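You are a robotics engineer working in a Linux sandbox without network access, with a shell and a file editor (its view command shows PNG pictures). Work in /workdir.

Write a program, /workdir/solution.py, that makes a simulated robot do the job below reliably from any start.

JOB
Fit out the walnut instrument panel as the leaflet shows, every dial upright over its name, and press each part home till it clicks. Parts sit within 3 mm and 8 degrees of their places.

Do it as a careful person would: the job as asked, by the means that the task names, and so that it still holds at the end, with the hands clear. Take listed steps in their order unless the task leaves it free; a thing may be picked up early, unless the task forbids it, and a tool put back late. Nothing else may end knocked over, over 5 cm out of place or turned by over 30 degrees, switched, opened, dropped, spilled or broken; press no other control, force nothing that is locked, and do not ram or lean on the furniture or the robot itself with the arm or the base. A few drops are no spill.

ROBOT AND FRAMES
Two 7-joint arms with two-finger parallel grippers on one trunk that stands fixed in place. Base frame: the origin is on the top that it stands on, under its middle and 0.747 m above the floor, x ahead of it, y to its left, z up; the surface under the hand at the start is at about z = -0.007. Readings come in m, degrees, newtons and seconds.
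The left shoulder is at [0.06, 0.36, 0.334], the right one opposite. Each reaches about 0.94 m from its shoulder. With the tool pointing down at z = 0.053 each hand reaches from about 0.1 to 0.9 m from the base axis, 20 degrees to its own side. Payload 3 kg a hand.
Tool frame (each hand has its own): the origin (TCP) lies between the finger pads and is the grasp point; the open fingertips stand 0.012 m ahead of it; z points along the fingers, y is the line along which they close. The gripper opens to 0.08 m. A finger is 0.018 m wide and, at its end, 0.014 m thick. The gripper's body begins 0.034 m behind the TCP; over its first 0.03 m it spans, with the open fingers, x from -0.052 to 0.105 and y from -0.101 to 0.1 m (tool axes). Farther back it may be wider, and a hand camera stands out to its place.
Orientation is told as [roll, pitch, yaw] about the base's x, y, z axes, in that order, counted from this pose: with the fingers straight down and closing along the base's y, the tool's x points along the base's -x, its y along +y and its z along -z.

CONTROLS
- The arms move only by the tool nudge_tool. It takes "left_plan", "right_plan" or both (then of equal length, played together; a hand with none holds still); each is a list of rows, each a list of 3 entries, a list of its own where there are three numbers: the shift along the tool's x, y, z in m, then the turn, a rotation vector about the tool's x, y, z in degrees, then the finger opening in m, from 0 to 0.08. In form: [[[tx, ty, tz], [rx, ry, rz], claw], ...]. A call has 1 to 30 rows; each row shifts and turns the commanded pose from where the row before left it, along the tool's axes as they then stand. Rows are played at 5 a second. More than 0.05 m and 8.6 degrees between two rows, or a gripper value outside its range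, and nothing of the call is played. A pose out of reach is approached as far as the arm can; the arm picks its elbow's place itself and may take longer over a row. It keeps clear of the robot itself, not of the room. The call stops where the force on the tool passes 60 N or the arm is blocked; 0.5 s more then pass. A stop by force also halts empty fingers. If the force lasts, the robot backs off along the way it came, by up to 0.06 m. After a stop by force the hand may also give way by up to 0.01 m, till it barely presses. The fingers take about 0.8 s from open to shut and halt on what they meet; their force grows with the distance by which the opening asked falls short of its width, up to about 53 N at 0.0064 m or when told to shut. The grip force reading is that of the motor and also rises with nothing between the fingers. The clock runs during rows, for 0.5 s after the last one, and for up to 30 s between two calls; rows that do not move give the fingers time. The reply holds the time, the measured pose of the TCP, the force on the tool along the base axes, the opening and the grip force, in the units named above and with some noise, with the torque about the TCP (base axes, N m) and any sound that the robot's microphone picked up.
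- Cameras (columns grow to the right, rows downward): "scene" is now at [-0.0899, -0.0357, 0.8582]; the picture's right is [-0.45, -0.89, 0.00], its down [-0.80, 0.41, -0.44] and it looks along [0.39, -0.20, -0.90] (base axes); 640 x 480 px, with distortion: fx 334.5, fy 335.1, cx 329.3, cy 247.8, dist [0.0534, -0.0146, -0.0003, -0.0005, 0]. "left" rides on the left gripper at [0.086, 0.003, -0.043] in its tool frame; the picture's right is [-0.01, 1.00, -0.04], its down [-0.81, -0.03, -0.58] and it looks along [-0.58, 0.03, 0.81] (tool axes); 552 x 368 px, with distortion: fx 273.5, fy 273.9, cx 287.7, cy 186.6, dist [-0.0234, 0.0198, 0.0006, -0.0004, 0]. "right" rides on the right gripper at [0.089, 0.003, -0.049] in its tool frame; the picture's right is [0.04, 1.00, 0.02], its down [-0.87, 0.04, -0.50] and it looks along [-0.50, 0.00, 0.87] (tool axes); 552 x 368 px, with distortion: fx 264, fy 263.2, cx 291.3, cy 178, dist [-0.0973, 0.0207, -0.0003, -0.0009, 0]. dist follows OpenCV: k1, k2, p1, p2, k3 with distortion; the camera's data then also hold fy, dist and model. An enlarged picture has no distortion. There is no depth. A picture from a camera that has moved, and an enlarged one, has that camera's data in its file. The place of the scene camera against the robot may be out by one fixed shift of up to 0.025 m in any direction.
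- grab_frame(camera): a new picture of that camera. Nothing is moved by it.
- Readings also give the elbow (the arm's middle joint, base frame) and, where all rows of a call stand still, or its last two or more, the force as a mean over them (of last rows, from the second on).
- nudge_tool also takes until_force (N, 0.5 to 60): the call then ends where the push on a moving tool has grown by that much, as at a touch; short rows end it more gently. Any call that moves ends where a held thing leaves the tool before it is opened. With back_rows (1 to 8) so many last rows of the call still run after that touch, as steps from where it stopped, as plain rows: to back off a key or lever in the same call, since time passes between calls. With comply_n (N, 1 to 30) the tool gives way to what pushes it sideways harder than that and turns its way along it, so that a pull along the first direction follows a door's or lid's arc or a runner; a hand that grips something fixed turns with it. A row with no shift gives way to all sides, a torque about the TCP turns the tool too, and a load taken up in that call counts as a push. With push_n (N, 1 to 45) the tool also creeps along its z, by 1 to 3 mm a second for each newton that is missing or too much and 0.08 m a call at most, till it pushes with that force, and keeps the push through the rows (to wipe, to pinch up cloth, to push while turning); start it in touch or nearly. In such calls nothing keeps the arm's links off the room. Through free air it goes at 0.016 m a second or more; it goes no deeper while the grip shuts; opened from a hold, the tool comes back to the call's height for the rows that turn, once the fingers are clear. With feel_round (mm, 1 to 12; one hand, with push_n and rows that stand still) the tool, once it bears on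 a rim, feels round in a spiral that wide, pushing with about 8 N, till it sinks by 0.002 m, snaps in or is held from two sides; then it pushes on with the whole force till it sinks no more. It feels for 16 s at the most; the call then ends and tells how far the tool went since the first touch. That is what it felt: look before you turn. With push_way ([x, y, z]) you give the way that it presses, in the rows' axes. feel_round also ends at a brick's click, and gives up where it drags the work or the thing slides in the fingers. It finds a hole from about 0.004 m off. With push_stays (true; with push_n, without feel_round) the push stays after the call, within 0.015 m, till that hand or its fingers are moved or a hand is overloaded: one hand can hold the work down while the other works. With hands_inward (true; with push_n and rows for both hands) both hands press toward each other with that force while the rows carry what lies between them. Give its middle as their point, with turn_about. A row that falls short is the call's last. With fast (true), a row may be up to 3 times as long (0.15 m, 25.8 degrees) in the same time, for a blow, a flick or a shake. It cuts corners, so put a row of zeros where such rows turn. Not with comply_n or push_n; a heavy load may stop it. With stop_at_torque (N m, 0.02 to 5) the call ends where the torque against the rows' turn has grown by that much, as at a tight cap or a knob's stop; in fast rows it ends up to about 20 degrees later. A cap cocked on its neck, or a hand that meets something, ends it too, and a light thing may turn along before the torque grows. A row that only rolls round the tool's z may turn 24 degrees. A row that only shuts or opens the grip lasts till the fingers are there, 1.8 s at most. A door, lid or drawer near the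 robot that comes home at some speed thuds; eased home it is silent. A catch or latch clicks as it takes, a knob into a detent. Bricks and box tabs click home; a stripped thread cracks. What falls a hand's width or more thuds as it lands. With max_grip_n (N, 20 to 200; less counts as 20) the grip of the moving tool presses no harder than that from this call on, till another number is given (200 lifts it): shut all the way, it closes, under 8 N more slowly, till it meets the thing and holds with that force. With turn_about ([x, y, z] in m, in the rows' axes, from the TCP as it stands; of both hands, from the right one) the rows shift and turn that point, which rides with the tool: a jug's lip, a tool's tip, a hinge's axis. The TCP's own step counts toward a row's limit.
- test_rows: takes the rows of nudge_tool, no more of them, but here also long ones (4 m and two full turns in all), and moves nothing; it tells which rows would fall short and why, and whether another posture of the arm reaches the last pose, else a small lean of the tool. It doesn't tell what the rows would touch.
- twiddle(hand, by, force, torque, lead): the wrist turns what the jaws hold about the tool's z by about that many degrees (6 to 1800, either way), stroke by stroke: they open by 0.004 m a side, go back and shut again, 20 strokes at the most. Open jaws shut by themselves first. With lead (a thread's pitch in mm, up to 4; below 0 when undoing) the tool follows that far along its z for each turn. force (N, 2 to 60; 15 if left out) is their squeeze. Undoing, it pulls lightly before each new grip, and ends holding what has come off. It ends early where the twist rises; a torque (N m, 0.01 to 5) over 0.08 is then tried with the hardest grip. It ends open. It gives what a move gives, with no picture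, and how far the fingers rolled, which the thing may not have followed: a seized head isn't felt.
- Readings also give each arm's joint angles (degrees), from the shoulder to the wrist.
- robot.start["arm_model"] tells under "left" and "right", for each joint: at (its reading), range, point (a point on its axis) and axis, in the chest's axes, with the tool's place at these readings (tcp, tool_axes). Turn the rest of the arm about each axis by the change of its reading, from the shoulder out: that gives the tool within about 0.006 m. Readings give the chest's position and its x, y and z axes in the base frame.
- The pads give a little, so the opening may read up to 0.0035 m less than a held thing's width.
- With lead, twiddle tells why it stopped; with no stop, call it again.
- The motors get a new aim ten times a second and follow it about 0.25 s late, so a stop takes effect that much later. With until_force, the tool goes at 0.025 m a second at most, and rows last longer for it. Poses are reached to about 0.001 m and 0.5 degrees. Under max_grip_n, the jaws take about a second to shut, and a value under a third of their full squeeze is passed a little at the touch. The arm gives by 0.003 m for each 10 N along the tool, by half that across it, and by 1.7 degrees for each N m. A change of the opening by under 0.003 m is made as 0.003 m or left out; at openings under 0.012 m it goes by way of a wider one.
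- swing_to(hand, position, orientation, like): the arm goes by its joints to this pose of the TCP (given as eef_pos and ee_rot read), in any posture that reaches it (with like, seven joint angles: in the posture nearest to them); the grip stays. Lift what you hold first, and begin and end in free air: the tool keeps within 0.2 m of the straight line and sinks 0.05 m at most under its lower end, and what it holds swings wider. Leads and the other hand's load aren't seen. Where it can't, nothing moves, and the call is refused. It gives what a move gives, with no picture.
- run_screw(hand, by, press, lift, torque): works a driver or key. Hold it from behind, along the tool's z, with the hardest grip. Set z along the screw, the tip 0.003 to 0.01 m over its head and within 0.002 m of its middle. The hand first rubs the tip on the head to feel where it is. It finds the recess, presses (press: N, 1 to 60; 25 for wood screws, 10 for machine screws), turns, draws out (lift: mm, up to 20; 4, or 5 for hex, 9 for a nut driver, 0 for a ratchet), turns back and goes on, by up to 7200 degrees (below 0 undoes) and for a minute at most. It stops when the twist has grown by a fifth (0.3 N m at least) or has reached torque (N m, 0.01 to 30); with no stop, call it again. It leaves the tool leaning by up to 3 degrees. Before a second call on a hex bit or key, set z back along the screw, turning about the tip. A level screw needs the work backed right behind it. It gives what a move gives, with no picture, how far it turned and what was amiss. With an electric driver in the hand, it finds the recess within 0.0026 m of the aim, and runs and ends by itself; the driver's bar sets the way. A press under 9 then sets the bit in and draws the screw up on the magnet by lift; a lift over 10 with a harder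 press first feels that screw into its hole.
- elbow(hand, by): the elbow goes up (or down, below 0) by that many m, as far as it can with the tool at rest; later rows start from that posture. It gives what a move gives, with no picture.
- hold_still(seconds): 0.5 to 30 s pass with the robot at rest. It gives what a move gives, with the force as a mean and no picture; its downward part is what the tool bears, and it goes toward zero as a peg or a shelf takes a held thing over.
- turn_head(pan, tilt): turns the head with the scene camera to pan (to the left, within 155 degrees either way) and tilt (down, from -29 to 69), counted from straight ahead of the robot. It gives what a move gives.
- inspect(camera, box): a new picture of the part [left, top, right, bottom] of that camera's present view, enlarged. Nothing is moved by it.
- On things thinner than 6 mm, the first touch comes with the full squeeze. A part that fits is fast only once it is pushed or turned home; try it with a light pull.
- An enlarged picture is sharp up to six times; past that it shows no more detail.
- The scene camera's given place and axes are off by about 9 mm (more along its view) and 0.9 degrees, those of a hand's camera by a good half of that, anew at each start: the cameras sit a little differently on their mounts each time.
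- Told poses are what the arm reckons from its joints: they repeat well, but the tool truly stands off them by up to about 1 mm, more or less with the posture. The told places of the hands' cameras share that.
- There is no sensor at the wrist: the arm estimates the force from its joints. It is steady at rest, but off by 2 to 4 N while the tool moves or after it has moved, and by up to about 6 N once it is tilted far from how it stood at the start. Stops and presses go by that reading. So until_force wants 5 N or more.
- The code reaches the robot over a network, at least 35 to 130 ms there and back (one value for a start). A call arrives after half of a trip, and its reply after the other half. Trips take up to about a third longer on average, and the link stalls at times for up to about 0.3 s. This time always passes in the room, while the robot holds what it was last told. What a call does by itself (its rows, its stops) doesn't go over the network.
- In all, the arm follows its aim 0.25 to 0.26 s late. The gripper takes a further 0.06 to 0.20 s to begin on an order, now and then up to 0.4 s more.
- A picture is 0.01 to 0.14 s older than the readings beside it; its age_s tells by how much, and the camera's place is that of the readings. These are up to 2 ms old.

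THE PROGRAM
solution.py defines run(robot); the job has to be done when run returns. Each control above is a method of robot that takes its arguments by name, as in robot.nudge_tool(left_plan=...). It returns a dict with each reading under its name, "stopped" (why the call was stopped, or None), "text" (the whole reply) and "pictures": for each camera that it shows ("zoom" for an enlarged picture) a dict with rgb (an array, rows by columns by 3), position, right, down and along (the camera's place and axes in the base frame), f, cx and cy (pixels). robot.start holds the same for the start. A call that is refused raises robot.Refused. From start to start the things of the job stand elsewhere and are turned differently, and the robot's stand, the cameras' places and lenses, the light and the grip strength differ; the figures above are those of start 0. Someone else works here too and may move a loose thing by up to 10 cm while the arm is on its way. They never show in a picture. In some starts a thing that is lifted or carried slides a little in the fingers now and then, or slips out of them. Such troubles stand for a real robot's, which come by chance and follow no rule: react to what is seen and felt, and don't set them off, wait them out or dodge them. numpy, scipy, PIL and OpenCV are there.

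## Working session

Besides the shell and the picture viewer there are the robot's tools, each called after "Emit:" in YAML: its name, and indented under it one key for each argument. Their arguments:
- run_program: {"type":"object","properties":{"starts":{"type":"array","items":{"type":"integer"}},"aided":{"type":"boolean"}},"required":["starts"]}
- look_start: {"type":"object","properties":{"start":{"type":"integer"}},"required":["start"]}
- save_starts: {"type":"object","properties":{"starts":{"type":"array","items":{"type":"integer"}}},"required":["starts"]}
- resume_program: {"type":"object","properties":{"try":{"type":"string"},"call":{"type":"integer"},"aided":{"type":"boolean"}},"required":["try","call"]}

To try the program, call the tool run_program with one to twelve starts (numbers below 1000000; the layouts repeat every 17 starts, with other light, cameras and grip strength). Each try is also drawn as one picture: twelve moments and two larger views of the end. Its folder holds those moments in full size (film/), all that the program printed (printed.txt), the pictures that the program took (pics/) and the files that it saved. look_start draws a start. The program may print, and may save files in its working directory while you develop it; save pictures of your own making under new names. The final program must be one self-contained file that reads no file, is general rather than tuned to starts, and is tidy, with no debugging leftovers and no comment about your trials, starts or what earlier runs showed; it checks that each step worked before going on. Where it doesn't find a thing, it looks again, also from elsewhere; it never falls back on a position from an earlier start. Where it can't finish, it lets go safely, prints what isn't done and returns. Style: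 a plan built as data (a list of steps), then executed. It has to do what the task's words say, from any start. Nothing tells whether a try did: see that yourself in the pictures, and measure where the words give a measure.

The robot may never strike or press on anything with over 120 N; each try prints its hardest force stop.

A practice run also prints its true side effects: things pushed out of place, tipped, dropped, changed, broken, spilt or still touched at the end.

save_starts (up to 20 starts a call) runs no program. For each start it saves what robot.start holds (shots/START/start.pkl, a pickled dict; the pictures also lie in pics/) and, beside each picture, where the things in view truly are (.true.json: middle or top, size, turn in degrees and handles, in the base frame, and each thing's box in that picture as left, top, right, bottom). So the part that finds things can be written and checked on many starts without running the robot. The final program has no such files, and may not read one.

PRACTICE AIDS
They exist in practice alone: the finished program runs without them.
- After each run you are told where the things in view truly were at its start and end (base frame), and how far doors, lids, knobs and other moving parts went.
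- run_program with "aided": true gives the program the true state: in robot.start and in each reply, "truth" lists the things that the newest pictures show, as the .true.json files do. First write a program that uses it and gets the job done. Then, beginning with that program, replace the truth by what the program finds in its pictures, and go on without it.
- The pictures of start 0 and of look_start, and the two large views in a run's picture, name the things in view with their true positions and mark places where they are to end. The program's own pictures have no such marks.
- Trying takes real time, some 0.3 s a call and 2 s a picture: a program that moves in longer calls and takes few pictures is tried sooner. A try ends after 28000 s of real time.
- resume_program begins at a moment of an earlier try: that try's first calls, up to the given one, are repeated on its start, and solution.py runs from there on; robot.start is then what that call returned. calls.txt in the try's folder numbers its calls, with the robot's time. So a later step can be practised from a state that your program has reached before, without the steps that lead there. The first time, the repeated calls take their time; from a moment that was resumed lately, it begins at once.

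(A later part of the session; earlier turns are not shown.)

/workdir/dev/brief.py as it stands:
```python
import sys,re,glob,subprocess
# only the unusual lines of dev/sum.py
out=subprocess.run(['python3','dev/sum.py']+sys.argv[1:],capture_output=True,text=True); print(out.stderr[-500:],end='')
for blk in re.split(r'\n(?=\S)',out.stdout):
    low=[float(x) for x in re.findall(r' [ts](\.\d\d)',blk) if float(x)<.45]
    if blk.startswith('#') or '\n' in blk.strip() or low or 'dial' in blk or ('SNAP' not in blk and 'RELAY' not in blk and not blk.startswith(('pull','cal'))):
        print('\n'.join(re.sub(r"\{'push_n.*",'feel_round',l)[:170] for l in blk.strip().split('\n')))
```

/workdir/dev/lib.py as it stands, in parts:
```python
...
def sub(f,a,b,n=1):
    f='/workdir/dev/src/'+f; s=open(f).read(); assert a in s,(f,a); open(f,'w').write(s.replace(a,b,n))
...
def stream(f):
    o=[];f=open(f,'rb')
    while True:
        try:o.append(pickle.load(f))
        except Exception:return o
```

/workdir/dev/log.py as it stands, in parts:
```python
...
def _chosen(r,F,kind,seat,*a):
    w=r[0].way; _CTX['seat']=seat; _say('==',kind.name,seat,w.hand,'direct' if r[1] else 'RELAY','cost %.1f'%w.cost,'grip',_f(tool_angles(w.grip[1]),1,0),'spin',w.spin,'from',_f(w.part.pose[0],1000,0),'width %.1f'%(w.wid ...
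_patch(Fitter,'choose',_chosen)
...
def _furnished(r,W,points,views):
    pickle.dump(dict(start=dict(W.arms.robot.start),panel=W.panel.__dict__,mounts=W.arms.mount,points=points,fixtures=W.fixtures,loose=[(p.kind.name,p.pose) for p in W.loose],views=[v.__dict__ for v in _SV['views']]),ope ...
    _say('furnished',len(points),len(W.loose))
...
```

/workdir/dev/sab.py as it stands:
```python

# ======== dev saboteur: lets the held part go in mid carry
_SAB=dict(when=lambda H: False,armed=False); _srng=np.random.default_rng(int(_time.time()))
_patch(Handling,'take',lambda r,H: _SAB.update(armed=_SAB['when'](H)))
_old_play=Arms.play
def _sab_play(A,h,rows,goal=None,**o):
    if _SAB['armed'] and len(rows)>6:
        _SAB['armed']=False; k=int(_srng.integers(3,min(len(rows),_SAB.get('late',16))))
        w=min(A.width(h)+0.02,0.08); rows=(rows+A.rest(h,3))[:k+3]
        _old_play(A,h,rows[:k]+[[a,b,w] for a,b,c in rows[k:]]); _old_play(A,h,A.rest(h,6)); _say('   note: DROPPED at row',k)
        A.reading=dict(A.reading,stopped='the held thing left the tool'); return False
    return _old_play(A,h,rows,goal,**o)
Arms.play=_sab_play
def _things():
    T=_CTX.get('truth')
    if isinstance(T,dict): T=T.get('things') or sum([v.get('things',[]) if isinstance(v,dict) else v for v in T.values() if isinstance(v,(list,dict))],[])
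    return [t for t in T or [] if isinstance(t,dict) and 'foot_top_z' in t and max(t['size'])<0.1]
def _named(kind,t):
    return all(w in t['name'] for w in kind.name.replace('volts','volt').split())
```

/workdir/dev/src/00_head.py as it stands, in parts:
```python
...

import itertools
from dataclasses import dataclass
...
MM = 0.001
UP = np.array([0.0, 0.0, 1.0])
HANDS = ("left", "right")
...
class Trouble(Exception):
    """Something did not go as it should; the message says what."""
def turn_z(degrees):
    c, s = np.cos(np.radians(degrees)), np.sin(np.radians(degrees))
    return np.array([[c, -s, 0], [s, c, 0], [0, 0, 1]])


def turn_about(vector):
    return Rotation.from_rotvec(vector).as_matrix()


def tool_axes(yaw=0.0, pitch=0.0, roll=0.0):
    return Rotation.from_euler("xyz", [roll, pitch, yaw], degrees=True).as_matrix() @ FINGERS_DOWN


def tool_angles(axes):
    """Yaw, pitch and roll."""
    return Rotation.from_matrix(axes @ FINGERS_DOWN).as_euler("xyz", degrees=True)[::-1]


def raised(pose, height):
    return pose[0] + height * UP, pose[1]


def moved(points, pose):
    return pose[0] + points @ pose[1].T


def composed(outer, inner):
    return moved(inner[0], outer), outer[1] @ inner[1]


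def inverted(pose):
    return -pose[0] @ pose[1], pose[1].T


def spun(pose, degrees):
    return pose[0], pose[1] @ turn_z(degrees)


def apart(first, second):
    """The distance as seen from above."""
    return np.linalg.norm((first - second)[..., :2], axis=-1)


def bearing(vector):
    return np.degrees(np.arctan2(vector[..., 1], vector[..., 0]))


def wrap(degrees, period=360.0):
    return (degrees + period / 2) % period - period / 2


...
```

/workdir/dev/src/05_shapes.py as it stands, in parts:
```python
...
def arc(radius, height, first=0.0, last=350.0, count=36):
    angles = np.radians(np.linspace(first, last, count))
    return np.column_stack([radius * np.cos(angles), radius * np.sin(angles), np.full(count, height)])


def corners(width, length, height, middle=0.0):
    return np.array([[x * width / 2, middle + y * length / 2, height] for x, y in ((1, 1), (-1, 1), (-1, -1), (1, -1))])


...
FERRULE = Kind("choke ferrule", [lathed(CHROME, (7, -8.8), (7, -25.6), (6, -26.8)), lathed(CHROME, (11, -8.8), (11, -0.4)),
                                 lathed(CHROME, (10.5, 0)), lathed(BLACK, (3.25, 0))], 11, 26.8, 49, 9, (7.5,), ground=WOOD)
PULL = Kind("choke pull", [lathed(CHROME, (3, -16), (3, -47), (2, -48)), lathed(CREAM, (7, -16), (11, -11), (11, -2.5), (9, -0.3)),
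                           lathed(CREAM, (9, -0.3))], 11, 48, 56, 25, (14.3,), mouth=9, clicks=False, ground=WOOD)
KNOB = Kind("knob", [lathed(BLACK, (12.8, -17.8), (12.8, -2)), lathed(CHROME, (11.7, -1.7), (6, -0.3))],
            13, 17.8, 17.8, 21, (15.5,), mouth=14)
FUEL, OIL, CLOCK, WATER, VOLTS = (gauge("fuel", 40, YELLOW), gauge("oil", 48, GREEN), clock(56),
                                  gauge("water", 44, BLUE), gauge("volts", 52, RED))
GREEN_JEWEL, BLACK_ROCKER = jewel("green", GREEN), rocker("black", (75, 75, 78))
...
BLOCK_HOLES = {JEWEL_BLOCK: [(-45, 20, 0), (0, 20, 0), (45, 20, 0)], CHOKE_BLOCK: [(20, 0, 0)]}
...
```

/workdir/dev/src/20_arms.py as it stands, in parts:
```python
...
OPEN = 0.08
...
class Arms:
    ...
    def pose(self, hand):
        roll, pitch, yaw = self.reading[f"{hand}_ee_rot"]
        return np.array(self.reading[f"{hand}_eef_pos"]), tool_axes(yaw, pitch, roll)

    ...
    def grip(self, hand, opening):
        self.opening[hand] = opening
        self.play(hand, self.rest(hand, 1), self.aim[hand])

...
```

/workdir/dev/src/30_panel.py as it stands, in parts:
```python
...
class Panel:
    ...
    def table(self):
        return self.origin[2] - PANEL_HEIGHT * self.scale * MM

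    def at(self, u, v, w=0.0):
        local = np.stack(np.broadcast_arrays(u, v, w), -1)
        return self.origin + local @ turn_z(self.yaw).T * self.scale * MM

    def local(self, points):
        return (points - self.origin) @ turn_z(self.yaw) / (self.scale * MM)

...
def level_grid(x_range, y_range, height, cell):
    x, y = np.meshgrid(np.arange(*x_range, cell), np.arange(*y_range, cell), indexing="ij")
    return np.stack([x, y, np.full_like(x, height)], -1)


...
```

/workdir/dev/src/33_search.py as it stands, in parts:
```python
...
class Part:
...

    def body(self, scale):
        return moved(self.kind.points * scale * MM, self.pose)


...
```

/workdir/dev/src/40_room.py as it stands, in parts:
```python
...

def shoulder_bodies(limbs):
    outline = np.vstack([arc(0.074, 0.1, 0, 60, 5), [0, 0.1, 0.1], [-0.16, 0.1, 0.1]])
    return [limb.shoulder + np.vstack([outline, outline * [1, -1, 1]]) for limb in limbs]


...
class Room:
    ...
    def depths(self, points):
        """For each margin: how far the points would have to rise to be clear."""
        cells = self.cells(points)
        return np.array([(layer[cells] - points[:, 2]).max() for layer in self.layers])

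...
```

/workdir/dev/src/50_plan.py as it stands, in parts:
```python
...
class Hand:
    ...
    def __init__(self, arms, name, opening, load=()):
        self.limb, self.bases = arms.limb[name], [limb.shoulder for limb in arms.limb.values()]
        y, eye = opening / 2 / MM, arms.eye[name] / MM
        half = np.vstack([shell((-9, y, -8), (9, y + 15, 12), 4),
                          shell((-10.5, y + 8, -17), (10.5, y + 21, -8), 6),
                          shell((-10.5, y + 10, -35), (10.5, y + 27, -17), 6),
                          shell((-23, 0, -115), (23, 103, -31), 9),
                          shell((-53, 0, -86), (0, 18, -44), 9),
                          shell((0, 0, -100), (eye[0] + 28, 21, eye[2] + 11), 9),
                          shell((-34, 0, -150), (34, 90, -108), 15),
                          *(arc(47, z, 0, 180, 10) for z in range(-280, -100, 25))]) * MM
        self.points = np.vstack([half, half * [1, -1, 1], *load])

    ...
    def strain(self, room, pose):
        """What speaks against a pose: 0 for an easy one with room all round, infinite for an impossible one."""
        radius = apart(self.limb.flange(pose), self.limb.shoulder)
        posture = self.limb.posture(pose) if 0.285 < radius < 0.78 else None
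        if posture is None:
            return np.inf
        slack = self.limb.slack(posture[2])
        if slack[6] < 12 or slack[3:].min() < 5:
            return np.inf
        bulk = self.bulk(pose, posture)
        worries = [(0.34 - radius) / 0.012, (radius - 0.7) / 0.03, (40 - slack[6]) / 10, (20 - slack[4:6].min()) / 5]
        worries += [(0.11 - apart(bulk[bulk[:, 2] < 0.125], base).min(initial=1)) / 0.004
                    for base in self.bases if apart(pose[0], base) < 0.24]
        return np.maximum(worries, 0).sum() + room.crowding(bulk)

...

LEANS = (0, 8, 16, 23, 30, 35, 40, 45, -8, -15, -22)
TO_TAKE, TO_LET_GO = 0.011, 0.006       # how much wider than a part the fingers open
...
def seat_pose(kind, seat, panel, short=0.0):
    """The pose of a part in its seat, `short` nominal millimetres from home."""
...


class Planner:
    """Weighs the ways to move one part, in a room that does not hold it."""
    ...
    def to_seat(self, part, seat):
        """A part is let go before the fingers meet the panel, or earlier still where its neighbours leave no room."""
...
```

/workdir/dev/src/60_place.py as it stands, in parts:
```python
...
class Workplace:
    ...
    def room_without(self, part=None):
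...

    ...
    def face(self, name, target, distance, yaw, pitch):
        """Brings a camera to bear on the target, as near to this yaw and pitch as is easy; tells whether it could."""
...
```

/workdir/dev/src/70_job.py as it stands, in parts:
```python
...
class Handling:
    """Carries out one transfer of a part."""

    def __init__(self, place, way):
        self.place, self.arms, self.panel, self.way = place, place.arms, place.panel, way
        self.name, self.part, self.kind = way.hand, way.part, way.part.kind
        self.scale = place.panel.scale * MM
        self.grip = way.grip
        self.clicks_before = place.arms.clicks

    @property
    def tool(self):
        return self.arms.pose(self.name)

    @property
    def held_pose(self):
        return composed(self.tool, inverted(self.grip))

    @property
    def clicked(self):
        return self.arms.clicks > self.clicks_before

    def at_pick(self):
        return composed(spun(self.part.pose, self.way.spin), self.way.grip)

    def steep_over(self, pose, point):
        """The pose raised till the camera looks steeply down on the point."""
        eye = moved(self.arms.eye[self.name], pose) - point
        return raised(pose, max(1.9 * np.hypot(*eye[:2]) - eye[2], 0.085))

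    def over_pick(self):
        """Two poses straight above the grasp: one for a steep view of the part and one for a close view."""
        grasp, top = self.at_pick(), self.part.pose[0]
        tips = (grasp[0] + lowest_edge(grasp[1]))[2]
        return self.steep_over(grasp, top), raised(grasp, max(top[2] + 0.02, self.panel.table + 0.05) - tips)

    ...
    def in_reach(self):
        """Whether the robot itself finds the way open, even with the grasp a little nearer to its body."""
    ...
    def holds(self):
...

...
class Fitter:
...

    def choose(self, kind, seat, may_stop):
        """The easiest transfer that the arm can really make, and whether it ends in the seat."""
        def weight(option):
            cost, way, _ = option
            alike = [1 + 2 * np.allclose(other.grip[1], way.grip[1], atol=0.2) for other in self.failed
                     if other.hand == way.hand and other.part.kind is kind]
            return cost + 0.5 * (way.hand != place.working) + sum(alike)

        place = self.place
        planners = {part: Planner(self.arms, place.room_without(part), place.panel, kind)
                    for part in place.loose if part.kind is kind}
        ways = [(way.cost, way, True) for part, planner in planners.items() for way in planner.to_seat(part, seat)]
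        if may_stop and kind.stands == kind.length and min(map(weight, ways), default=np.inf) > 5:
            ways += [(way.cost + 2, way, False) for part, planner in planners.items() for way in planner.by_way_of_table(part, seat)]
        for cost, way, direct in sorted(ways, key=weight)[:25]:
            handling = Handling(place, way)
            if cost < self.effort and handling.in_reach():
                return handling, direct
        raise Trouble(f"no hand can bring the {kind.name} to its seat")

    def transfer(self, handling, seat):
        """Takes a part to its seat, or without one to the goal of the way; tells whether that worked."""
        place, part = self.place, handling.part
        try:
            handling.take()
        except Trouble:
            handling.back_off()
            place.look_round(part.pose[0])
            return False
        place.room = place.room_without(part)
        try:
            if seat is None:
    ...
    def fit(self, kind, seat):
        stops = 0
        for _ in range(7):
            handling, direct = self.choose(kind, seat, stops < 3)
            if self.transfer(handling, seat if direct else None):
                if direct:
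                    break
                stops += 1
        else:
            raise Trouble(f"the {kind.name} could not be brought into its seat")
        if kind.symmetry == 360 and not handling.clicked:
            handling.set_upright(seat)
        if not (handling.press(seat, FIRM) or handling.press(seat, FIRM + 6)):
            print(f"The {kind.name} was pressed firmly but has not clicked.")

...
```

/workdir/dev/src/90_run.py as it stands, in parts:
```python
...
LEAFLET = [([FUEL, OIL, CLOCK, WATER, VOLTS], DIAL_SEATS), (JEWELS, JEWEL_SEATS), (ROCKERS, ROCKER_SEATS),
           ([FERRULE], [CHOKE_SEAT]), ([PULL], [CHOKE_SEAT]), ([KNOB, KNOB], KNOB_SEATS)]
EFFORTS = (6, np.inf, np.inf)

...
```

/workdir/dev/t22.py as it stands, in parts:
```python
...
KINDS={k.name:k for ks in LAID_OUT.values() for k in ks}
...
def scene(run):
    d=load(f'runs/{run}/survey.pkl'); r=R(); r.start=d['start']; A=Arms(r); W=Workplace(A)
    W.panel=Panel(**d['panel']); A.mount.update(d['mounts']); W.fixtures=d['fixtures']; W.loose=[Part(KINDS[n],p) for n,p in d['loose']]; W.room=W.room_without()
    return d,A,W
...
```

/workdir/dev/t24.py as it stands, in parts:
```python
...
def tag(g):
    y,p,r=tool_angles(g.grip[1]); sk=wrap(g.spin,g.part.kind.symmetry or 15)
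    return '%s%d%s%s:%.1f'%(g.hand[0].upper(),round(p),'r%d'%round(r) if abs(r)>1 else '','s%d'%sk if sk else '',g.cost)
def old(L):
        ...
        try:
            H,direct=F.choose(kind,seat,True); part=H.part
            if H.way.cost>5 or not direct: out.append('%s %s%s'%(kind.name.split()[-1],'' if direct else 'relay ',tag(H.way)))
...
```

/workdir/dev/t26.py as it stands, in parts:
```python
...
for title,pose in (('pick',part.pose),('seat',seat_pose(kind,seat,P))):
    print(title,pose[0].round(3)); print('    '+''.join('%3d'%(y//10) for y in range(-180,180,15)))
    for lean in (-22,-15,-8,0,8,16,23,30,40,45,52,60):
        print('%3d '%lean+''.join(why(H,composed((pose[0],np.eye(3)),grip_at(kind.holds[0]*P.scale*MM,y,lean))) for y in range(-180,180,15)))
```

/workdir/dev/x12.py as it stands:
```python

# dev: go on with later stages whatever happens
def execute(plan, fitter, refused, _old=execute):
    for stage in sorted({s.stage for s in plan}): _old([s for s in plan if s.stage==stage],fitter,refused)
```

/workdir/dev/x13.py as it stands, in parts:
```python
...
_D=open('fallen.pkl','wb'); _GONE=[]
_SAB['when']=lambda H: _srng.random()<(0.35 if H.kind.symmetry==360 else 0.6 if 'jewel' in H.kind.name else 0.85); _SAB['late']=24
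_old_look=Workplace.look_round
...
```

```bash
cd /workdir && python3 - <<'E'
import sys; sys.argv=['']
exec(open('dev/t22.py').read().split("if __name__")[0])
d,A,W=scene('038_start27'); D=stream('runs/038_start27/fallen.pkl'); KN={k.name:k for k in BLOCK_HOLES}
for n,p in D[0]['blocks']: W.blocks[KN[n]]=Part(KN[n],p); print(n,p[0])
kind=KINDS['red jewel']; part=[p for p in W.loose if p.kind is kind][0]
print([(round(w.cost,1),tool_angles(w.grip[1]).round()) for w in Planner(A,W.room_without(part),W.panel,kind).to_seat(part,(-114,-8))])
for k,s in zip(*LEAFLET[0]): W.fitted[k,s]=Part(k,seat_pose(k,s,W.panel))
print([(round(w.cost,1),tool_angles(w.grip[1]).round()) for w in Planner(A,W.room_without(part),W.panel,kind).to_seat(part,(-114,-8))])
c=np.array([0.223,0.071,0.017]); W.fixtures.append(c+arc(56*0.65*MM+0.005,56*0.6*MM))
print([(round(w.cost,1),tool_angles(w.grip[1]).round()) for w in Planner(A,W.room_without(part),W.panel,kind).to_seat(part,(-114,-8))])
for x in D: print(x['kind'],[n for n,p in x['loose'] if 'jewel' in n])
E
grep -n -B3 -A2 "no hand can bring the red" runs/038_start27/log.txt | cut -c1-250 | head -40
```

```text
choke block [0.5668 0.0885 0.0291]
jewel block [ 0.1959 -0.5268  0.0177]
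[(np.float64(6.4), array([ 0., 45.,  0.])), (np.float64(7.2), array([ 0., 40.,  0.]))]
[(np.float64(6.9), array([ 0., 45.,  0.])), (np.float64(7.6), array([ 0., 40.,  0.]))]
[(np.float64(6.9), array([ 0., 45.,  0.])), (np.float64(7.6), array([ 0., 40.,  0.]))]
clock ['green jewel', 'red jewel', 'blue jewel', 'yellow jewel', 'orange jewel', 'green jewel']
blue jewel ['red jewel', 'yellow jewel', 'orange jewel', 'green jewel']
yellow jewel ['red jewel', 'orange jewel', 'green jewel']
green jewel ['red jewel']
black rocker ['red jewel']
red rocker ['red jewel']
black rocker ['red jewel']
choke ferrule ['red jewel', 'yellow jewel', 'green jewel']
choke pull ['red jewel', 'yellow jewel', 'green jewel']
knob ['red jewel', 'yellow jewel', 'green jewel']
knob ['red jewel', 'yellow jewel', 'green jewel']
256-   398.9 r n1 [278.7 -27.6 91.2] [-53 35 0] e[0.1 0.3 -0.1] F[2 -0 -1] w0.0/26   
257-   400.7 r n6 [278.5 -27.8 87.1] [-54 35 0] e[-0.1 0.1 4.9] F[1 0 -1] w0.0/26 {'until_force': 8.0} stopped in row 6 (right hand): TOUCH {'heard': 'snap'}
258-   401.6 r n2 [279.0 -27.6 100.7] [-53 35 0] e[0.5 0.2 -0.4] F[2 1 -2] w0.0/26   
259:!! TROUBLE no hand can bring the red jewel to its seat
260-== blue jewel (-38, -8) right direct cost 2.7 grip [0 23 0] spin 45 from [203 -573 31] width 17.0
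261-  take
--
380-   603.2 r n9 [324.2 -558.4 134.5] [-36 48 0] e[-0.0 -0.1 -0.2] F[1 1 -0] w80.1/0   
381-   609.5 r n28 [264.8 -513.2 182.8] [129 -18 0] e[0.2 0.8 -0.2] F[2 1 -1] w80.1/0   
382-   note: fell from [255 -441 128] {'centre': [0.232, -0.484, 0.034], 'tilt': 0, 'yaw': 55.0}
383:!! TROUBLE no hand can bring the red jewel to its seat
384:!! TROUBLE no hand can bring the red jewel to its seat
385-== black rocker (-114, -53) right direct cost 0.9 grip [0 8 0] spin 180 from [384 -613 22] width 32.1
386-  take
```

```bash
cd /workdir && cp -r dev/src dev/src_038 && python3 - <<'E'
exec(open('dev/ed.py').read())
s=open('dev/src/50_plan.py').read()
head=s[:s.index('LEANS = (0, 8')]
new='''EASY_LEANS = (0, 8, 16, 23, 30, 35, 40, 45, -8, -15, -22)
ALL_LEANS = range(-38, 66, 4)
TO_TAKE, TO_LET_GO = 0.011, 0.006       # how much wider than a part the fingers open


@dataclass
class Hold:
    """One way to hold a part."""
    cost: float
    grip: tuple         # the tool's pose in the part's own frame
    spins: np.ndarray   # how far the grip may be turned about the part when it is taken
    width: float
    opening: float


@dataclass
class Transfer:
    """One way to take a part and set it down elsewhere."""
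    cost: float
    hand: str
    part: Part
    hold: Hold
    spin: float
    goal: tuple         # the part's pose as it is let go
    seat: tuple         # None for a goal on the table


def lowest_edge(axes):
    """From the TCP to the middle of the fingertips' lowest edge, or of their ends where those lie level."""
    return axes @ [-0.009 * np.sign(axes[2, 0]) * (abs(axes[2, 0]) > 0.05), 0, 0.012]


def grip_at(depth, turn, lean, roll=0.0):
    axes = tool_axes(turn, lean, roll)
    return (-depth - lowest_edge(axes)[2]) * UP, axes


def lean_of(axes):
    return np.degrees(np.arctan2(axes[2, 0], -axes[2, 2]))


def lean_cost(lean):
    return max(lean / 14, -lean / 10)


def seat_pose(kind, seat, panel, short=0.0):
    """The pose of a part in its seat, `short` nominal millimetres from home."""
    return panel.at(*seat, kind.seated + short), turn_z(panel.yaw)


class Planner:
    """Weighs the ways to move one part, in a room that does not hold it."""

    def __init__(self, arms, room, panel, kind, thorough):
        self.arms, self.room, self.panel, self.kind = arms, room, panel, kind
        self.scale = panel.scale * MM
        self.leans, self.stride = (ALL_LEANS, 7.5) if thorough else (EASY_LEANS, 15)
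        self.spins = np.arange(0, 360, kind.symmetry or self.stride)
        self.hand = functools.cache(functools.partial(Hand, arms))

    def width(self, turn, points=None):
        return np.ptp((self.kind.points if points is None else points) @ turn_z(turn)[:, 1]) * self.scale

    def upright_holds(self, makeshift):
        """Holds on a standing part. The makeshift ones, shallow or askew, only do to move it on the table."""
        kind = self.kind
        styles = [(2 * rank, depth, 0) for rank, depth in enumerate(kind.holds)]
        sides = [(0, turn, 0) for turn in np.arange(0, max(kind.symmetry, 1), 90 if kind.symmetry == 180 else self.stride)]
        if makeshift:
            styles += [(2.5 + abs(roll) / 6, kind.holds[-1] - 4, roll) for roll in (0, -9, 9) if kind.holds[-1] > 10]
        if makeshift and kind.symmetry == 180:
            sides += [(cost, sign * turn, sign * skew) for sign in (-1, 1) for cost, turn, skew in
                      ((0.5, 0, 11), (0.5, 90, 12), (1, 90, 24), (1.5, 34, 0), (2, 24, 0), (2, 45, 0))]
        return [Hold(first + second + lean_cost(lean), grip_at(depth * self.scale, turn, lean, roll), self.spins + skew,
                     self.width(turn), min(self.width(turn + skew) + TO_TAKE, OPEN))
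                for (first, depth, roll), (second, turn, skew), lean in itertools.product(styles, sides, self.leans)]

    def fallen_holds(self, part):
        """Holds on a part that lies or stands on its head: by its widest place, or a dial by the foot of its case."""
        kind, best = self.kind, {}
        widest = kind.points[kind.points[:, 1] > kind.points[:, 1].max() - 0.1]
        places = [(widest[:, 2].mean(), kind.points)] + [(8 - kind.length, kind.pieces[0].points)] * (kind.symmetry == 360)
        turns = range(0, 360, 90 if kind.symmetry == 180 else 15)
        for (level, points), lean, turn, name in itertools.product(places, range(-178, 180, 4), turns, HANDS):
            middle, axes = composed(part.pose, (level * self.scale * UP, tool_axes(turn, lean)))
            if abs(axes[2, 1]) > 0.16 or not ALL_LEANS[0] <= lean_of(axes) <= ALL_LEANS[-1]:
                continue
            hand = self.hand(name, min(self.width(turn) + TO_TAKE, OPEN))
            tool = raised((middle, axes), max(self.room.depths(moved(hand.points, (middle, axes)))[0] + 1.2 * MM, 0))
            grip = composed(inverted(part.pose), tool)
            on_pads = (np.abs(moved(middle, inverted(tool))) < np.array([6.5, 2, 9.5]) * MM).all()
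            if on_pads and moved(kind.points * self.scale, inverted(grip))[:, 2].min() > -PALM:
                cost = hand.strain(self.room, tool)
                if cost < best.get((level, lean, name), [np.inf])[0]:
                    best[level, lean, name] = cost, Hold(lean_cost(lean_of(axes)) / 3, grip, np.zeros(1),
                                                         self.width(turn, points), hand.opening)
        return [hold for _, hold in best.values()]

    def feasible(self, hand, grip, places):
        """The cost, the tool's yaw and the index for each of these (cost, pose of the part) that the hand can reach."""
        tools = [composed(pose, grip) for _, pose in places]
        costs = [extra + hand.strain(self.room, tool) for (extra, _), tool in zip(places, tools)]
        return [(cost, bearing(-tool[1][:, 0]), index) for index, (cost, tool) in enumerate(zip(costs, tools)) if cost < np.inf]

    def transfers(self, part, holds, goals_for, seat=None):
        """For each hand and hold that is not much worse than the best, the easiest way to one of its (cost, goal)."""
        ways = []
        for hold, name in itertools.product(sorted(holds, key=lambda hold: hold.cost), HANDS):
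            spare = min([way.cost for way in ways], default=np.inf) + 1.5 - hold.cost
            picks = [(0, spun(part.pose, spin)) for spin in hold.spins if spare > 0]
            picks = self.feasible(self.hand(name, hold.opening), hold.grip, picks)
            goals = [goal for goal in goals_for(hold.grip) if goal[0] < spare - min(picks)[0]] if picks else []
            sets = self.feasible(self.hand(name, hold.width + TO_LET_GO), hold.grip, goals)
            if sets:
                now = tool_angles(self.arms.aim[name][1])[0]
                cost, pick, goal = min((first + second + (abs(wrap(here - now)) + abs(wrap(there - here))) / 250, pick, goal)
                                       for (first, here, pick), (second, there, goal) in itertools.product(picks, sets))
                ways.append(Transfer(hold.cost + cost, name, part, hold, hold.spins[pick], goals[goal][1], seat))
        return sorted(ways, key=lambda way: way.cost)

    def to_seat(self, part, seat):
        """A part is let go before the fingers meet the panel, or earlier still where its neighbours leave no room."""
        def goals_for(grip):
            short = max(1.2 - (grip[0] + lowest_edge(grip[1]))[2] / self.scale - kind.seated, 0)
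            return [(more / 3, spun(seat_pose(kind, seat, self.panel, short + more), spin))
                    for more in (0, 6) if short + more < kind.stem - 7 for spin in self.spins]

        kind = self.kind
        if part.upright:
            return self.transfers(part, self.upright_holds(False), goals_for, seat)
        return [] if kind.symmetry == 360 else self.transfers(part, self.fallen_holds(part), goals_for, seat)

    def free_spots(self, count):
        """Places on the table, well clear of everything and handy for both arms."""
        spots = level_grid((0.25, 0.56), (-0.7, 0.7), self.panel.table, 0.02).reshape(-1, 3)
        spots = spots[np.abs(self.panel.local(spots)[:, 0]) < 470]
        reach = np.array([np.abs(apart(spots, limb.shoulder) - 0.47) for limb in self.arms.limb.values()])
        gaps = self.room.gaps(spots)
        merit = np.where(gaps > self.kind.radius * self.scale + 0.025, np.minimum(gaps, 0.1) - 0.2 * reach.min(0), -np.inf)
        for _ in range(count):
            if np.isfinite(merit.max()):
                yield spots[merit.argmax()]
                merit[apart(spots, spots[merit.argmax()]) < 0.15] = -np.inf

    def by_way_of_table(self, part, seat):
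        """Ways to set a standing part down where it can be taken afresh; their costs include the way on to the seat."""
        kind, goals = self.kind, []
        onward = Planner(self.arms, self.room, self.panel, kind, False)
        for spot, yaw in itertools.product(self.free_spots(5), np.arange(0, max(kind.symmetry, 1), kind.symmetry / 4 or 1)):
            stop = Part(kind, kind.resting(spot, turn_z(self.panel.yaw + yaw), self.panel.scale))
            goals += [(way.cost + 2, spun(stop.pose, spin)) for way in onward.to_seat(stop, seat)[:1] for spin in onward.spins]
        return self.transfers(part, self.upright_holds(True), lambda grip: goals)

    def to_rights(self, part):
        """Ways to set a fallen part down on its foot, or failing that on its side or as it is, with room round it."""
        def goals_for(grip):
            side = turn_z(90 - bearing(grip[1][:, 1]))
            for cost, tilt, play in rests:
                for off in (0, -0.5, 0.5, -1, 1):
                    axes = tipped(tilt + off * play) @ side
                    lean = lean_of(axes @ grip[1])
                    if ALL_LEANS[0] <= lean <= ALL_LEANS[-1]:
                        yield from ((cost + 1.5 * abs(off) + lean_cost(lean) / 3, kind.resting(spot, turn_z(yaw) @ axes, self.panel.scale))
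                                    for spot in spots for yaw in range(0, 360, 45))

        kind, spots = self.kind, list(self.free_spots(3))
        rests = [(2, 0, 0.4 * kind.topples)] * (kind.topples > 8) + [(9, kind.lies, 20), (9, -kind.lies, 20), (16, 180, 5)]
        return self.transfers(part, self.fallen_holds(part), goals_for)

    def to_table(self, part, seat):
        if not part.upright:
            return self.to_rights(part)
        return self.by_way_of_table(part, seat) if self.kind.topples > (8 if self.leans is ALL_LEANS else 18) else []


'''
open('dev/src/50_plan.py','w').write(head+new)
sub('50_plan.py','''        self.limb, self.bases = arms.limb[name], [limb.shoulder for limb in arms.limb.values()]
''','''        self.limb, self.bases, self.opening = arms.limb[name], [limb.shoulder for limb in arms.limb.values()], opening
''')
sub('50_plan.py','''        posture = self.limb.posture(pose) if 0.285 < radius < 0.78 else None
''','''        possible = 0.285 < radius < 0.78 and room.depths(moved(self.points, pose))[0] <= 0
        posture = self.limb.posture(pose) if possible else None
''')
sub('50_plan.py','WRIST = ','PALM = 0.031        # how far behind the TCP the gripper\'s body begins\nWRIST = ')
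sub('50_plan.py','(23, 103, -31)','(23, 103, -PALM / MM)')
sub('00_head.py','import itertools','import functools\nimport itertools')
sub('00_head.py','def tool_axes(','''def tipped(degrees):
    """A turn that tips z towards x."""
    return turn_about([0, np.radians(degrees), 0])


def tool_axes(''')
sub('05_shapes.py','''    @property
    def head(self):''','''    @property
    def topples(self):
        """The tilt in degrees at which it falls off its foot."""
        foot = self.points[self.points[:, 2] < 0.1 - self.length]
        return np.degrees(np.arctan2(foot[:, 0].max(), 0.6 * self.length))

    @property
    def lies(self):
        """The tilt in degrees at which it lies on its side."""
        return max(range(60, 91), key=lambda tilt: ((self.points + 0.45 * self.length * UP) @ tipped(tilt)[2]).min())

    def resting(self, spot, axes, scale):
        """Its pose when it rests with its middle over a spot."""
        position = spot + axes[:, 2] * self.length / 2 * scale * MM
        return np.r_[position[:2], spot[2] - (self.points @ axes[2]).min() * scale * MM], axes

    @property
    def head(self):''')
sub('33_search.py','''    def body(self, scale):''','''    @property
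    def upright(self):
        return self.pose[1][2, 2] > 0.99

    def body(self, scale):''')
sub('40_room.py','''    return [limb.shoulder + np.vstack([outline, outline * [1, -1, 1]]) for limb in limbs]''',
'''    plate = corners(0.22, 0.19, 0) - [0.01, 0, 0]
    return [body for limb in limbs
            for body in (limb.shoulder + np.vstack([outline, outline * [1, -1, 1]]), limb.shoulder * [1, 1, 0] + plate)]''')
sub('40_room.py','def shoulder_bodies(limbs):\n','def shoulder_bodies(limbs):\n    """The arms\' columns and the plates that they stand on."""\n')
s=open('dev/src/70_job.py').read()
for a in ('grip','opening','width'): s=s.replace('self.way.'+a,'self.hold.'+a)
s=s.replace('''        self.grip = way.grip
''','''        self.hold, self.grip = way.hold, way.hold.grip
''')
s=s.replace('''        return raised(pose, max(1.9 * np.hypot(*eye[:2]) - eye[2], 0.085))''','''        slant = np.radians(max(28, 8 - lean_of(pose[1])))
        return raised(pose, max(np.hypot(*eye[:2]) / np.tan(slant) - eye[2], 0.085))''')
a=s.index('    def choose('); b=s.index('    def transfer(')
s=s[:a]+'''    def choose(self, kind, seat, may_stop):
        """The easiest transfer that the arm can really make."""
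        def weight(way):
            alike = [1 + 2 * np.allclose(other.hold.grip[1], way.hold.grip[1], atol=0.2) for other in self.failed
                     if other.hand == way.hand and other.part.kind is kind]
            return way.cost + 0.5 * (way.hand != place.working) + sum(alike)

        place = self.place
        for thorough in (False, True)[:1 + np.isinf(self.effort)]:
            planners = {part: Planner(self.arms, place.room_without(part), place.panel, kind, thorough)
                        for part in place.loose if part.kind is kind}
            ways = [way for part, planner in planners.items() for way in planner.to_seat(part, seat)]
            if may_stop and min(map(weight, ways), default=np.inf) > (5 if kind.stands == kind.length else 10):
                ways += [way for part, planner in planners.items() for way in planner.to_table(part, seat)]
            for way in sorted(ways, key=weight)[:25]:
                handling = Handling(place, way)
                if way.cost < self.effort and handling.in_reach():
                    return handling
        raise Trouble(f"no hand can bring the {kind.name} to its seat")

'''+s[b:]
s=s.replace('''    def transfer(self, handling, seat):
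        """Takes a part to its seat, or without one to the goal of the way; tells whether that worked."""
        place, part = self.place, handling.part
''','''    def transfer(self, handling):
        """Takes a part to the goal of its way; tells whether that worked."""
        place, part, seat = self.place, handling.part, handling.way.seat
''')
s=s.replace('''            handling, direct = self.choose(kind, seat, stops < 3)
            if self.transfer(handling, seat if direct else None):
                if direct:
''','''            handling = self.choose(kind, seat, stops < 3)
            if self.transfer(handling):
                if handling.way.seat:
''')
open('dev/src/70_job.py','w').write(s)
s=open('dev/log.py').read()
s=s.replace("w=r[0].way;","w=r.way;").replace("'direct' if r[1] else","'direct' if w.seat else").replace("w.grip[1]","w.hold.grip[1]").replace("w.width","w.hold.width")
s=s.replace("loose=[(p.kind.name,p.pose) for p in W.loose],views","loose=[(p.kind.name,p.pose) for p in W.loose],blocks=[(k.name,p.pose) for k,p in W.blocks.items()],views")
open('dev/log.py','w').write(s)
s=open('dev/t24.py').read()
s=s.replace("g.grip[1]","g.hold.grip[1]").replace("H,direct=F.choose(kind,seat,True); part=H.part","H=F.choose(kind,seat,True); direct=H.way.seat; part=H.part")
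s=s.replace("'%s%d%s%s:%.1f'%(g.hand[0].upper(),","'%s%d%s%s:%.1f'%(g.hand[0].upper()+('t%d/'%round(y) if g.part.kind.symmetry==180 else ''),")
open('dev/t24.py','w').write(s)
s=open('dev/t22.py').read()
s=s.replace("for n,p in d['loose']]; W.room","for n,p in d['loose']]; W.blocks={k:Part(k,p) for k in BLOCK_HOLES for n,p in d.get('blocks',[]) if n==k.name}; W.room")
open('dev/t22.py','w').write(s)
E
python3 --version; python3 - <<'E'
exec(open('/workdir/dev/lib.py').read())
for k in (FUEL,CLOCK,GREEN_JEWEL,BLACK_ROCKER,FERRULE,PULL,KNOB): print(k.name,k.lies,round(k.topples))
print(lean_of(tool_axes(30,20)),lean_of(tool_axes(30,-20)))
E
(python3 dev/t24.py 0 1 2 3 4 5 6 7 8 & python3 dev/t24.py 9 10 11 12 13 14 15 16 037_start28 037_start30; wait)
```

```text
Python 3.13.15
fuel gauge 84 45
clock 86 36
green jewel 80 12
black rocker 83 21
choke ferrule 77 20
choke pull 78 4
knob 90 50
20.0 -20.0
9 12s rocker relay Rt0/-8s11:4.3; rocker relay Rt90/-8s24:5.4
0 19s rocker relay Rt0/0:3.4; rocker relay Rt0/8:5.4; rocker relay Rt-90/62s-12:12.3
10 10s jewel R45:6.7; rocker relay Rt34/-15:7.1; knob relay R0:6.6
1 13s rocker relay Rt0/0:3.8; rocker relay Rt90/16:6.0; knob relay R0:7.7
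11 14s rocker relay Rt0/0s11:4.2; rocker relay Rt0/0:3.3; MISSING black rocker; MISSING black rocker; pull L-30:5.3; NONE!! knob [ 0.54  -0.522  0.014]
12 11s rocker relay Rt0/-22:6.0
2 17s gauge relay L23:4.0; gauge relay R45:12.8; rocker relay Rt0/-15:6.5
13 14s rocker relay Rt0/-15:5.7; rocker relay Rt34/40r9:15.3; knob relay R0:6.3
3 19s rocker relay Rt0/0s11:3.7; rocker relay Rt0/0:2.7; rocker relay Rt0/0:3.7; rocker relay Rt0/-22s11:10.4; knob relay R0:6.1
14 11s rocker relay Rt-34/-15:6.1; rocker relay Rt-24/-8r-9:12.6
15 14s jewel R30:5.7; rocker relay Rt0/0s11:5.3; rocker relay Rt0/23:4.8; rocker Rt90/40:5.3; knob relay R40r9:14.1
4 22s gauge relay L45:11.4; gauge relay L8:4.4; clock L35:5.0
5 8s rocker relay Rt0/0s-11:5.1; knob relay R-22:7.1
16 15s rocker relay Rt90/8:5.5; rocker relay Rt90/0s12:4.0; rocker relay Rt0/-22s-11:9.8; knob R40:7.3
037_start28 9s rocker relay Rt0/-8s11:7.0; pull L-30s-7:5.2
6 20s gauge relay L0:4.0; clock L45:5.0; rocker relay Lt-90/0s-24:4.0
037_start30 19s rocker relay Rt0/0:2.4; rocker relay Rt0/-15:5.4; rocker relay Rt34/40r9:13.8; knob relay R0:6.0
7 13s clock R45:7.1; rocker relay Rt0/-8s-11:5.4; ferrule R30:5.3
8 12s jewel R30:5.9; rocker relay Rt0/-15:4.6; rocker Rt90/45:7.2
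```

```bash
cd /workdir && python3 - <<'E'
exec(open('dev/ed.py').read())
s=open('dev/src/70_job.py').read()
a=s.index('        for thorough in'); b=s.index('        raise Trouble(f"no hand can')
s=s[:a]+'''        planners = {part: Planner(self.arms, place.room_without(part), place.panel, kind, np.isinf(self.effort))
                    for part in place.loose if part.kind is kind}
        ways = [way for part, planner in planners.items() for way in planner.to_seat(part, seat)]
        if may_stop and min(map(weight, ways), default=np.inf) > (5 if kind.stands == kind.length else 12):
            ways += [way for part, planner in planners.items() for way in planner.to_table(part, seat)]
        for way in sorted(ways, key=weight)[:25]:
            handling = Handling(place, way)
            if way.cost < self.effort and handling.in_reach():
                return handling
'''+s[b:]
open('dev/src/70_job.py','w').write(s)
sub('90_run.py','EFFORTS = (6, np.inf, np.inf)','EFFORTS = (6, 9, np.inf, np.inf)')
E
sed -i "s/0.35 if H.kind.symmetry==360 else 0.6 if/0.8 if H.kind.symmetry==360 else 0.5 if/; s/_SAB\['late'\]=24/_SAB['late']=16/" dev/x13.py
cat >> dev/x13.py <<'E'
_old_print=print
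def print(*a,**k):
    if 'file' in k: _old_print(*a,**k)
E
dev/build.sh dev/log.py dev/x12.py dev/sab.py dev/x13.py
```

```text
(no output)
```

Emit:
run_program:
  starts: [28]
  aided: true

```text
start 28: the program ran to its end; ended at 993 s after 564 calls; force stops 0; side effects: dp fuel was dropped, not set down; picture: runs/039_start28/film.png
truly, at the start (base frame, m): cream choke pull middle [0.611, -0.031, 0.028], turned 34.0 degrees; fuel gauge middle [0.467, 0.027, 0.016], turned -49.0 degrees; oil gauge middle [0.42, 0.126, 0.02], turned -85.0 degrees; volt gauge middle [0.382, 0.003, 0.022], turned -52.0 degrees; green warning jewel middle [0.226, -0.659, 0.021], turned 173.0 degrees; red warning jewel middle [0.179, -0.609, 0.021], turned -158.0 degrees; blue warning jewel middle [0.169, -0.648, 0.021], turned -178.0 degrees; yellow warning jewel middle [0.252, -0.694, 0.021], turned 79.0 degrees; orange warning jewel middle [0.195, -0.682, 0.021], turned -74.0 degrees; green warning jewel middle [0.221, -0.717, 0.021], turned -152.0 degrees; black dash rocker middle [0.337, -0.57, 0.013], turned -109.0 degrees; red dash rocker middle [0.418, -0.572, 0.013], turned -102.0 degrees; black dash rocker middle [0.403, -0.698, 0.013], turned -109.0 degrees; black dash rocker middle [0.48, -0.59, 0.013], turned -78.0 degrees; chrome choke ferrule middle [0.58, 0.026, 0.031], turned 51.0 degrees; fluted dash knob middle [0.527, -0.517, 0.005], turned -101.0 degrees
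truly, at the end (base frame, m): cream choke pull middle [0.611, -0.031, 0.028], turned 34.0 degrees; fuel gauge middle [0.476, 0.048, 0.016], turned -56.0 degrees; oil gauge middle [0.504, -0.063, 0.02], turned -146.0 degrees; dash clock middle [0.358, -0.222, 0.091], turned -81.0 degrees; water gauge middle [0.291, 0.024, 0.018], turned -111.0 degrees; volt gauge middle [0.37, -0.433, 0.049], turned -91.0 degrees; green warning jewel middle [0.318, -0.469, 0.061], turned 173.0 degrees; red warning jewel middle [0.291, -0.615, 0.005], turned -100.0 degrees; blue warning jewel middle [0.169, -0.648, 0.021], turned -178.0 degrees; yellow warning jewel middle [0.25, -0.56, 0.005], turned -96.0 degrees; orange warning jewel middle [0.318, -0.396, 0.061], turned -74.0 degrees; green warning jewel middle [0.318, -0.104, 0.061], turned -167.0 degrees; black dash rocker middle [0.4, -0.6, 0.013], turned -90.0 degrees; red dash rocker middle [0.457, -0.325, 0.012], turned -6.0 degrees; black dash rocker middle [0.396, -0.656, 0.013], turned -118.0 degrees; black dash rocker middle [0.474, -0.547, 0.013], turned -72.0 degrees
```

```bash
cd /workdir && python3 dev/brief.py 39 | grep -v "DROPPED\|left the tool\|thud" | cut -c1-200 | uniq
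```

```text
# runs/039_start28
fuel -152 L c0.2 g45/0 t.79 t.79 t.01 [-0.7 3.0 0][0 0 0] dial -170.0/0.14
   !! the fuel gauge is not where it was looked, missing []
fuel -152 L c0.9 g15/0 t.83 t.83 t.90 t.84
   note: fell from [448 -3 147] {'centre': [0.473, 0.042, 0.016], 'tilt': 0, 'yaw': -59.0}
oil -76 L c0.3 g105/0 t.89 t.89 t.80 t.85
   note: fell from [393 -56 156] {'centre': [0.504, -0.063, 0.02], 'tilt': 180, 'yaw': -146.0}
clock 0 R c1.0 g135/8 t.84 t.84 t.80 t.86
   note: fell from [352 -228 156] {'centre': [0.358, -0.222, 0.091], 'tilt': 0, 'yaw': -81.0}
water 76 R c1.4 g150/16 t.91 t.91 t.87 t.88
   note: fell from [305 -99 162] {'centre': [0.291, 0.024, 0.018], 'tilt': 0, 'yaw': -111.0}
red jewel -114 R c4.9 g0/23 t.82 t.82 t.86 t.80
   note: fell from [233 -562 115] {'centre': [0.291, -0.615, 0.005], 'tilt': 79, 'yaw': -100.0}
   !! no hand can bring the blue jewel to its seat
yellow jewel 38 R c3.6 g0/45 t.67 [1.4 -1.1 0][0 0 0] t.67 [1.4 -1.1 0][0 0 0] t.71 t.77
   note: fell from [292 -513 135] {'centre': [0.25, -0.56, 0.005], 'tilt': 79, 'yaw': -96.0}
green jewel 190 R c1.6 g0/16 t.94 t.94 t.91 t.57 c.82 c.93 !c0.8 SNAP@p(-3 3 21)
   !! no hand can bring the blue jewel to its seat
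black rocker -114 R c4.8 g0/40 t.66 t.66 t.53 t.56
   note: fell from [373 -614 116] {'centre': [0.396, -0.656, 0.013], 'tilt': 0, 'yaw': -118.0}
red rocker -57 R RELAY c5.9 g0/0 t.75 t.75 t.57 t.47
   note: fell from [420 -373 142] {'centre': [0.457, -0.325, 0.012], 'tilt': 81, 'yaw': -6.0}
black rocker 57 R RELAY c5.1 g90/0 t.75 t.75 t.70 t.57
   *let_go 744.8 r n23 [550.2 -537.2 647.2] [8 15 0] e[-39.6 11.6 -256.8] F[1 1 -0] w79.4/0   {'right hand out of reach, approached as far as the arm can': 'row 
   *let_go 745.8 r n11 [550.2 -536.8 647.4] [8 15 0] e[-39.6 12.0 -256.6] F[0 1 -1] w79.4/0   {'right hand out of reach, approached as far as the arm can': 'row 
   !! the right hand cannot reach that far
   *let_go 764.3 r n23 [514.3 -590.0 572.1] [-40 36 -0] e[2.4 4.2 -358.9] F[1 1 0] w79.4/0   {'right hand out of reach, approached as far as the arm can': 'row 1
   *let_go 765.2 r n13 [514.3 -589.9 572.8] [-40 36 -0] e[2.4 4.3 -358.2] F[2 2 -1] w79.4/0   {'right hand out of reach, approached as far as the arm can': 'row 
   !! the right hand cannot reach that far
   note: fell from [471 -495 122] {'centre': [0.474, -0.548, 0.013], 'tilt': 0, 'yaw': -73.0}
   !! no hand can bring the black rocker to its seat
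black rocker 114 R RELAY c7.0 g0/-8 t.76 t.76 t.44 t.45
black rocker 114 R c3.2 g90/40 t.80 [1.9 -3.5 0][0 0 1.9] t.80 [1.9 -3.5 0][0 0 1.9] t.80 t.79
   note: fell from [374 -544 164] {'centre': [0.4, -0.6, 0.013], 'tilt': 0, 'yaw': -90.0}
ferrule 0 L c0.8 g0/0 t.83 t.83 t.86 t.78
   note: fell from [431 -128 181] {'centre': [0.512, -0.114, 0.01], 'tilt': 180, 'yaw': 62.0}
   !! no hand can bring the choke pull to its seat
   test_rows: no left ['row 20 (row 20: the arm would meet the other arm; short by 0.105 m and 0.0 degrees; no clear posture reaches the last pose from here; it does with
   test_rows: no left ['row 20 (row 20: the arm would meet the other arm; short by 0.136 m and 0.0 degrees; no clear posture reaches the last pose from here; it does with
   !! no hand can bring the choke pull to its seat
   test_rows: no left ['row 20 (row 20: the arm would meet the other arm; short by 0.105 m and 0.0 degrees; no clear posture reaches the last pose from here; it does with
   test_rows: no left ['row 20 (row 20: the arm would meet the other arm; short by 0.136 m and 0.0 degrees; no clear posture reaches the last pose from here; it does with
   !! no hand can bring the choke pull to its seat
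knob -174 R c1.2 g0/8 t.49 t.49 t.45 t.66
   note: fell from [461 -501 137] UNSEEN
   !! no hand can bring the knob to its seat
knob 174 R RELAY c6.7 g0/-8 t.58 t.58 t.63 t.71 [-0.2 -0.6 1.4][0 0 0]
   *let_go 962.2 r n15 [578.1 -656.2 546.1] [0 20 -0] e[-54.6 -58.4 -349.3] F[-0 1 0] w80.0/0   {'right hand out of reach, approached as far as the arm can': 'ro
   *let_go 963.2 r n13 [577.4 -655.3 547.4] [0 20 -0] e[-55.3 -57.5 -348.0] F[0 0 -1] w80.0/0   {'right hand out of reach, approached as far as the arm can': 'ro
   !! the right hand cannot reach that far
   note: fell from [530 -660 47] {'centre': [0.538, -0.644, 0.005], 'tilt': 0, 'yaw': -113.0}
```

```bash
cd /workdir
grep "test_rows" runs/039_start28/log.txt | head -2; sed -i 's/for lean in (-22,-15,-8,0,8,16,23,30,40,45,52,60)/for lean in eval(os.environ.get("LEANS","(-22,-15,-8,0,8,16,23,30,40,45,52,60)"))/; s/range(-180,180,15)/range(-180,180,10)/g' dev/t26.py; LEANS="(-34,-30,-26,-22,54,58,62)" python3 dev/t26.py 039_start28 "choke pull" left;  LEANS="(-34,-30,-26,-22,58)" python3 dev/t26.py 039_start28 "choke pull" right | head -7
```

```text
   test_rows: no left ['row 20 (row 20: the arm would meet the other arm; short by 0.105 m and 0.0 degrees; no clear posture reaches the last pose from here; it does with the tool turned by [-12.0, 5.0, -8.0] degrees about the base axes)']
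   test_rows: no left ['row 20 (row 20: the arm would meet the other arm; short by 0.136 m and 0.0 degrees; no clear posture reaches the last pose from here; it does with the tool turned by [-12.0, 5.0, -8.0] degrees about the base axes)']
pick [ 0.611 -0.031  0.05 ]
    -18-17-16-15-14-13-12-11-10 -9 -8 -7 -6 -5 -4 -3 -2 -1  0  1  2  3  4  5  6  7  8  9 10 11 12 13 14 15 16 17
-34   h  h  h  h  h  h  3  1  1  1  3  h  h  h  h  h  h  h  j  j  j  j  j  j  j  j  j  j  j  j  >  >  >  >  >  >
-30   h  h  h  h  h  h  h  3  2  2  3  h  h  h  h  h  h  h  h  h  h  j  j  j  j  j  j  j  j  j  j  h  h  h  h  h
-26   h  h  h  h  h  h  h  h  h  h  h  h  h  h  h  h  h  h  h  h  h  h  j  j  j  j  j  j  j  j  j  h  h  h  h  h
-22   h  h  h  h  h  h  h  h  h  h  h  h  h  h  h  h  h  h  h  h  h  h  h  j  j  j  j  j  j  j  j  h  h  h  h  h
 54   p  h  h  h  h  h  h  h  h  >  >  >  >  >  >  >  >  >  >  >  >  h  h  h  h  h  h  h  h  p J6 J6 J6 J6 J6 J6
 58   p  p  h  h  h  h  h  h  h  >  >  >  >  >  >  >  >  >  >  >  >  h  h  h  h  h  h  h  p  p J6 J6 J6 J6 J6 J6
 62   p  p  h  h  h  h  h  h  p  >  >  >  >  >  >  >  >  >  >  >  >  p  h  h  h  3  2  h  p  p J6 J6  p  p J6 J6
seat [ 0.275 -0.287  0.088]
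    -18-17-16-15-14-13-12-11-10 -9 -8 -7 -6 -5 -4 -3 -2 -1  0  1  2  3  4  5  6  7  8  9 10 11 12 13 14 15 16 17
-34   h  h  h  h  h  h  h  h  h  h  h  h  h  2  2  3  j  j  j  j  j  j  j  j  j  j  >  >  >  >  >  >  >  h  h  h
-30   h  h  h  h  h  h  h  h  h  h  h  h  2  0  1  2  2  7  j  j  j  j  j  j  j  j  j  >  >  >  >  h  h  h  h  h
-26   1  0  0  0  0  0  0  0  0  0  0  0  0  0  0  0  1  4  h  j  j  j  j  j  j  j  j  f  f  4  2  2  2  2  1  1
-22   0  0  0  0  0  0  0  0  0  0  0  0  0  0  0  0  0  3  8  j  j  j  j  j  j  j  j  f  7  3  2  2  2  1  1  1
 54   h  h  h  h  h  >  >  >  >  >  >  >  >  >  >  >  >  2  2  1  0  0  0  0  0  p J6 J6 J6 J6 J6 J6  f  p  h  h
 58   h  h  h  h  h  >  >  >  >  >  >  >  >  >  >  >  >  >  2  1  0  0  0  0  0  p J6 J6 J6 J6 J6 J6  f  p  h  h
 62   h  h  h  h  h  >  >  >  >  >  >  >  >  >  >  >  >  >  h  h  h  h  h  h  h  p J6 J6 J6 J6 J6 J6  p  p  h  h
pick [ 0.611 -0.031  0.05 ]
    -18-17-16-15-14-13-12-11-10 -9 -8 -7 -6 -5 -4 -3 -2 -1  0  1  2  3  4  5  6  7  8  9 10 11 12 13 14 15 16 17
-34   h  h  h  h  h  h  j  j  j  j  j  j  j  j  j  j  j  j  j  h  h  h  h  h  h  h  h  h  h  h  h  h  h  h  h  h
-30   h  h  h  h  h  h  j  j  j  j  j  j  j  j  j  j  j  h  h  h  h  h  h  h  h  h  h  h  h  h  h  h  h  h  h  h
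-26   h  h  h  h  h  h  j  j  j  j  j  j  j  j  j  j  h  h  h  h  h  h  h  h  h  h  h  h  h  h  h  h  h  h  h  h
-22   h  h  h  h  h  h  j  j  j  j  j  j  j  j  j  h  h  h  h  h  h  h  h  h  h  h  h  h  h  h  h  h  h  h  h  h
 58  J6 J6 J6 J6 J6 J6 J6  p  p  h  h  h  h  h  h  h  p  >  >  >  >  >  >  >  >  >  p  h  h  h  h  h  h  h  p  p
```

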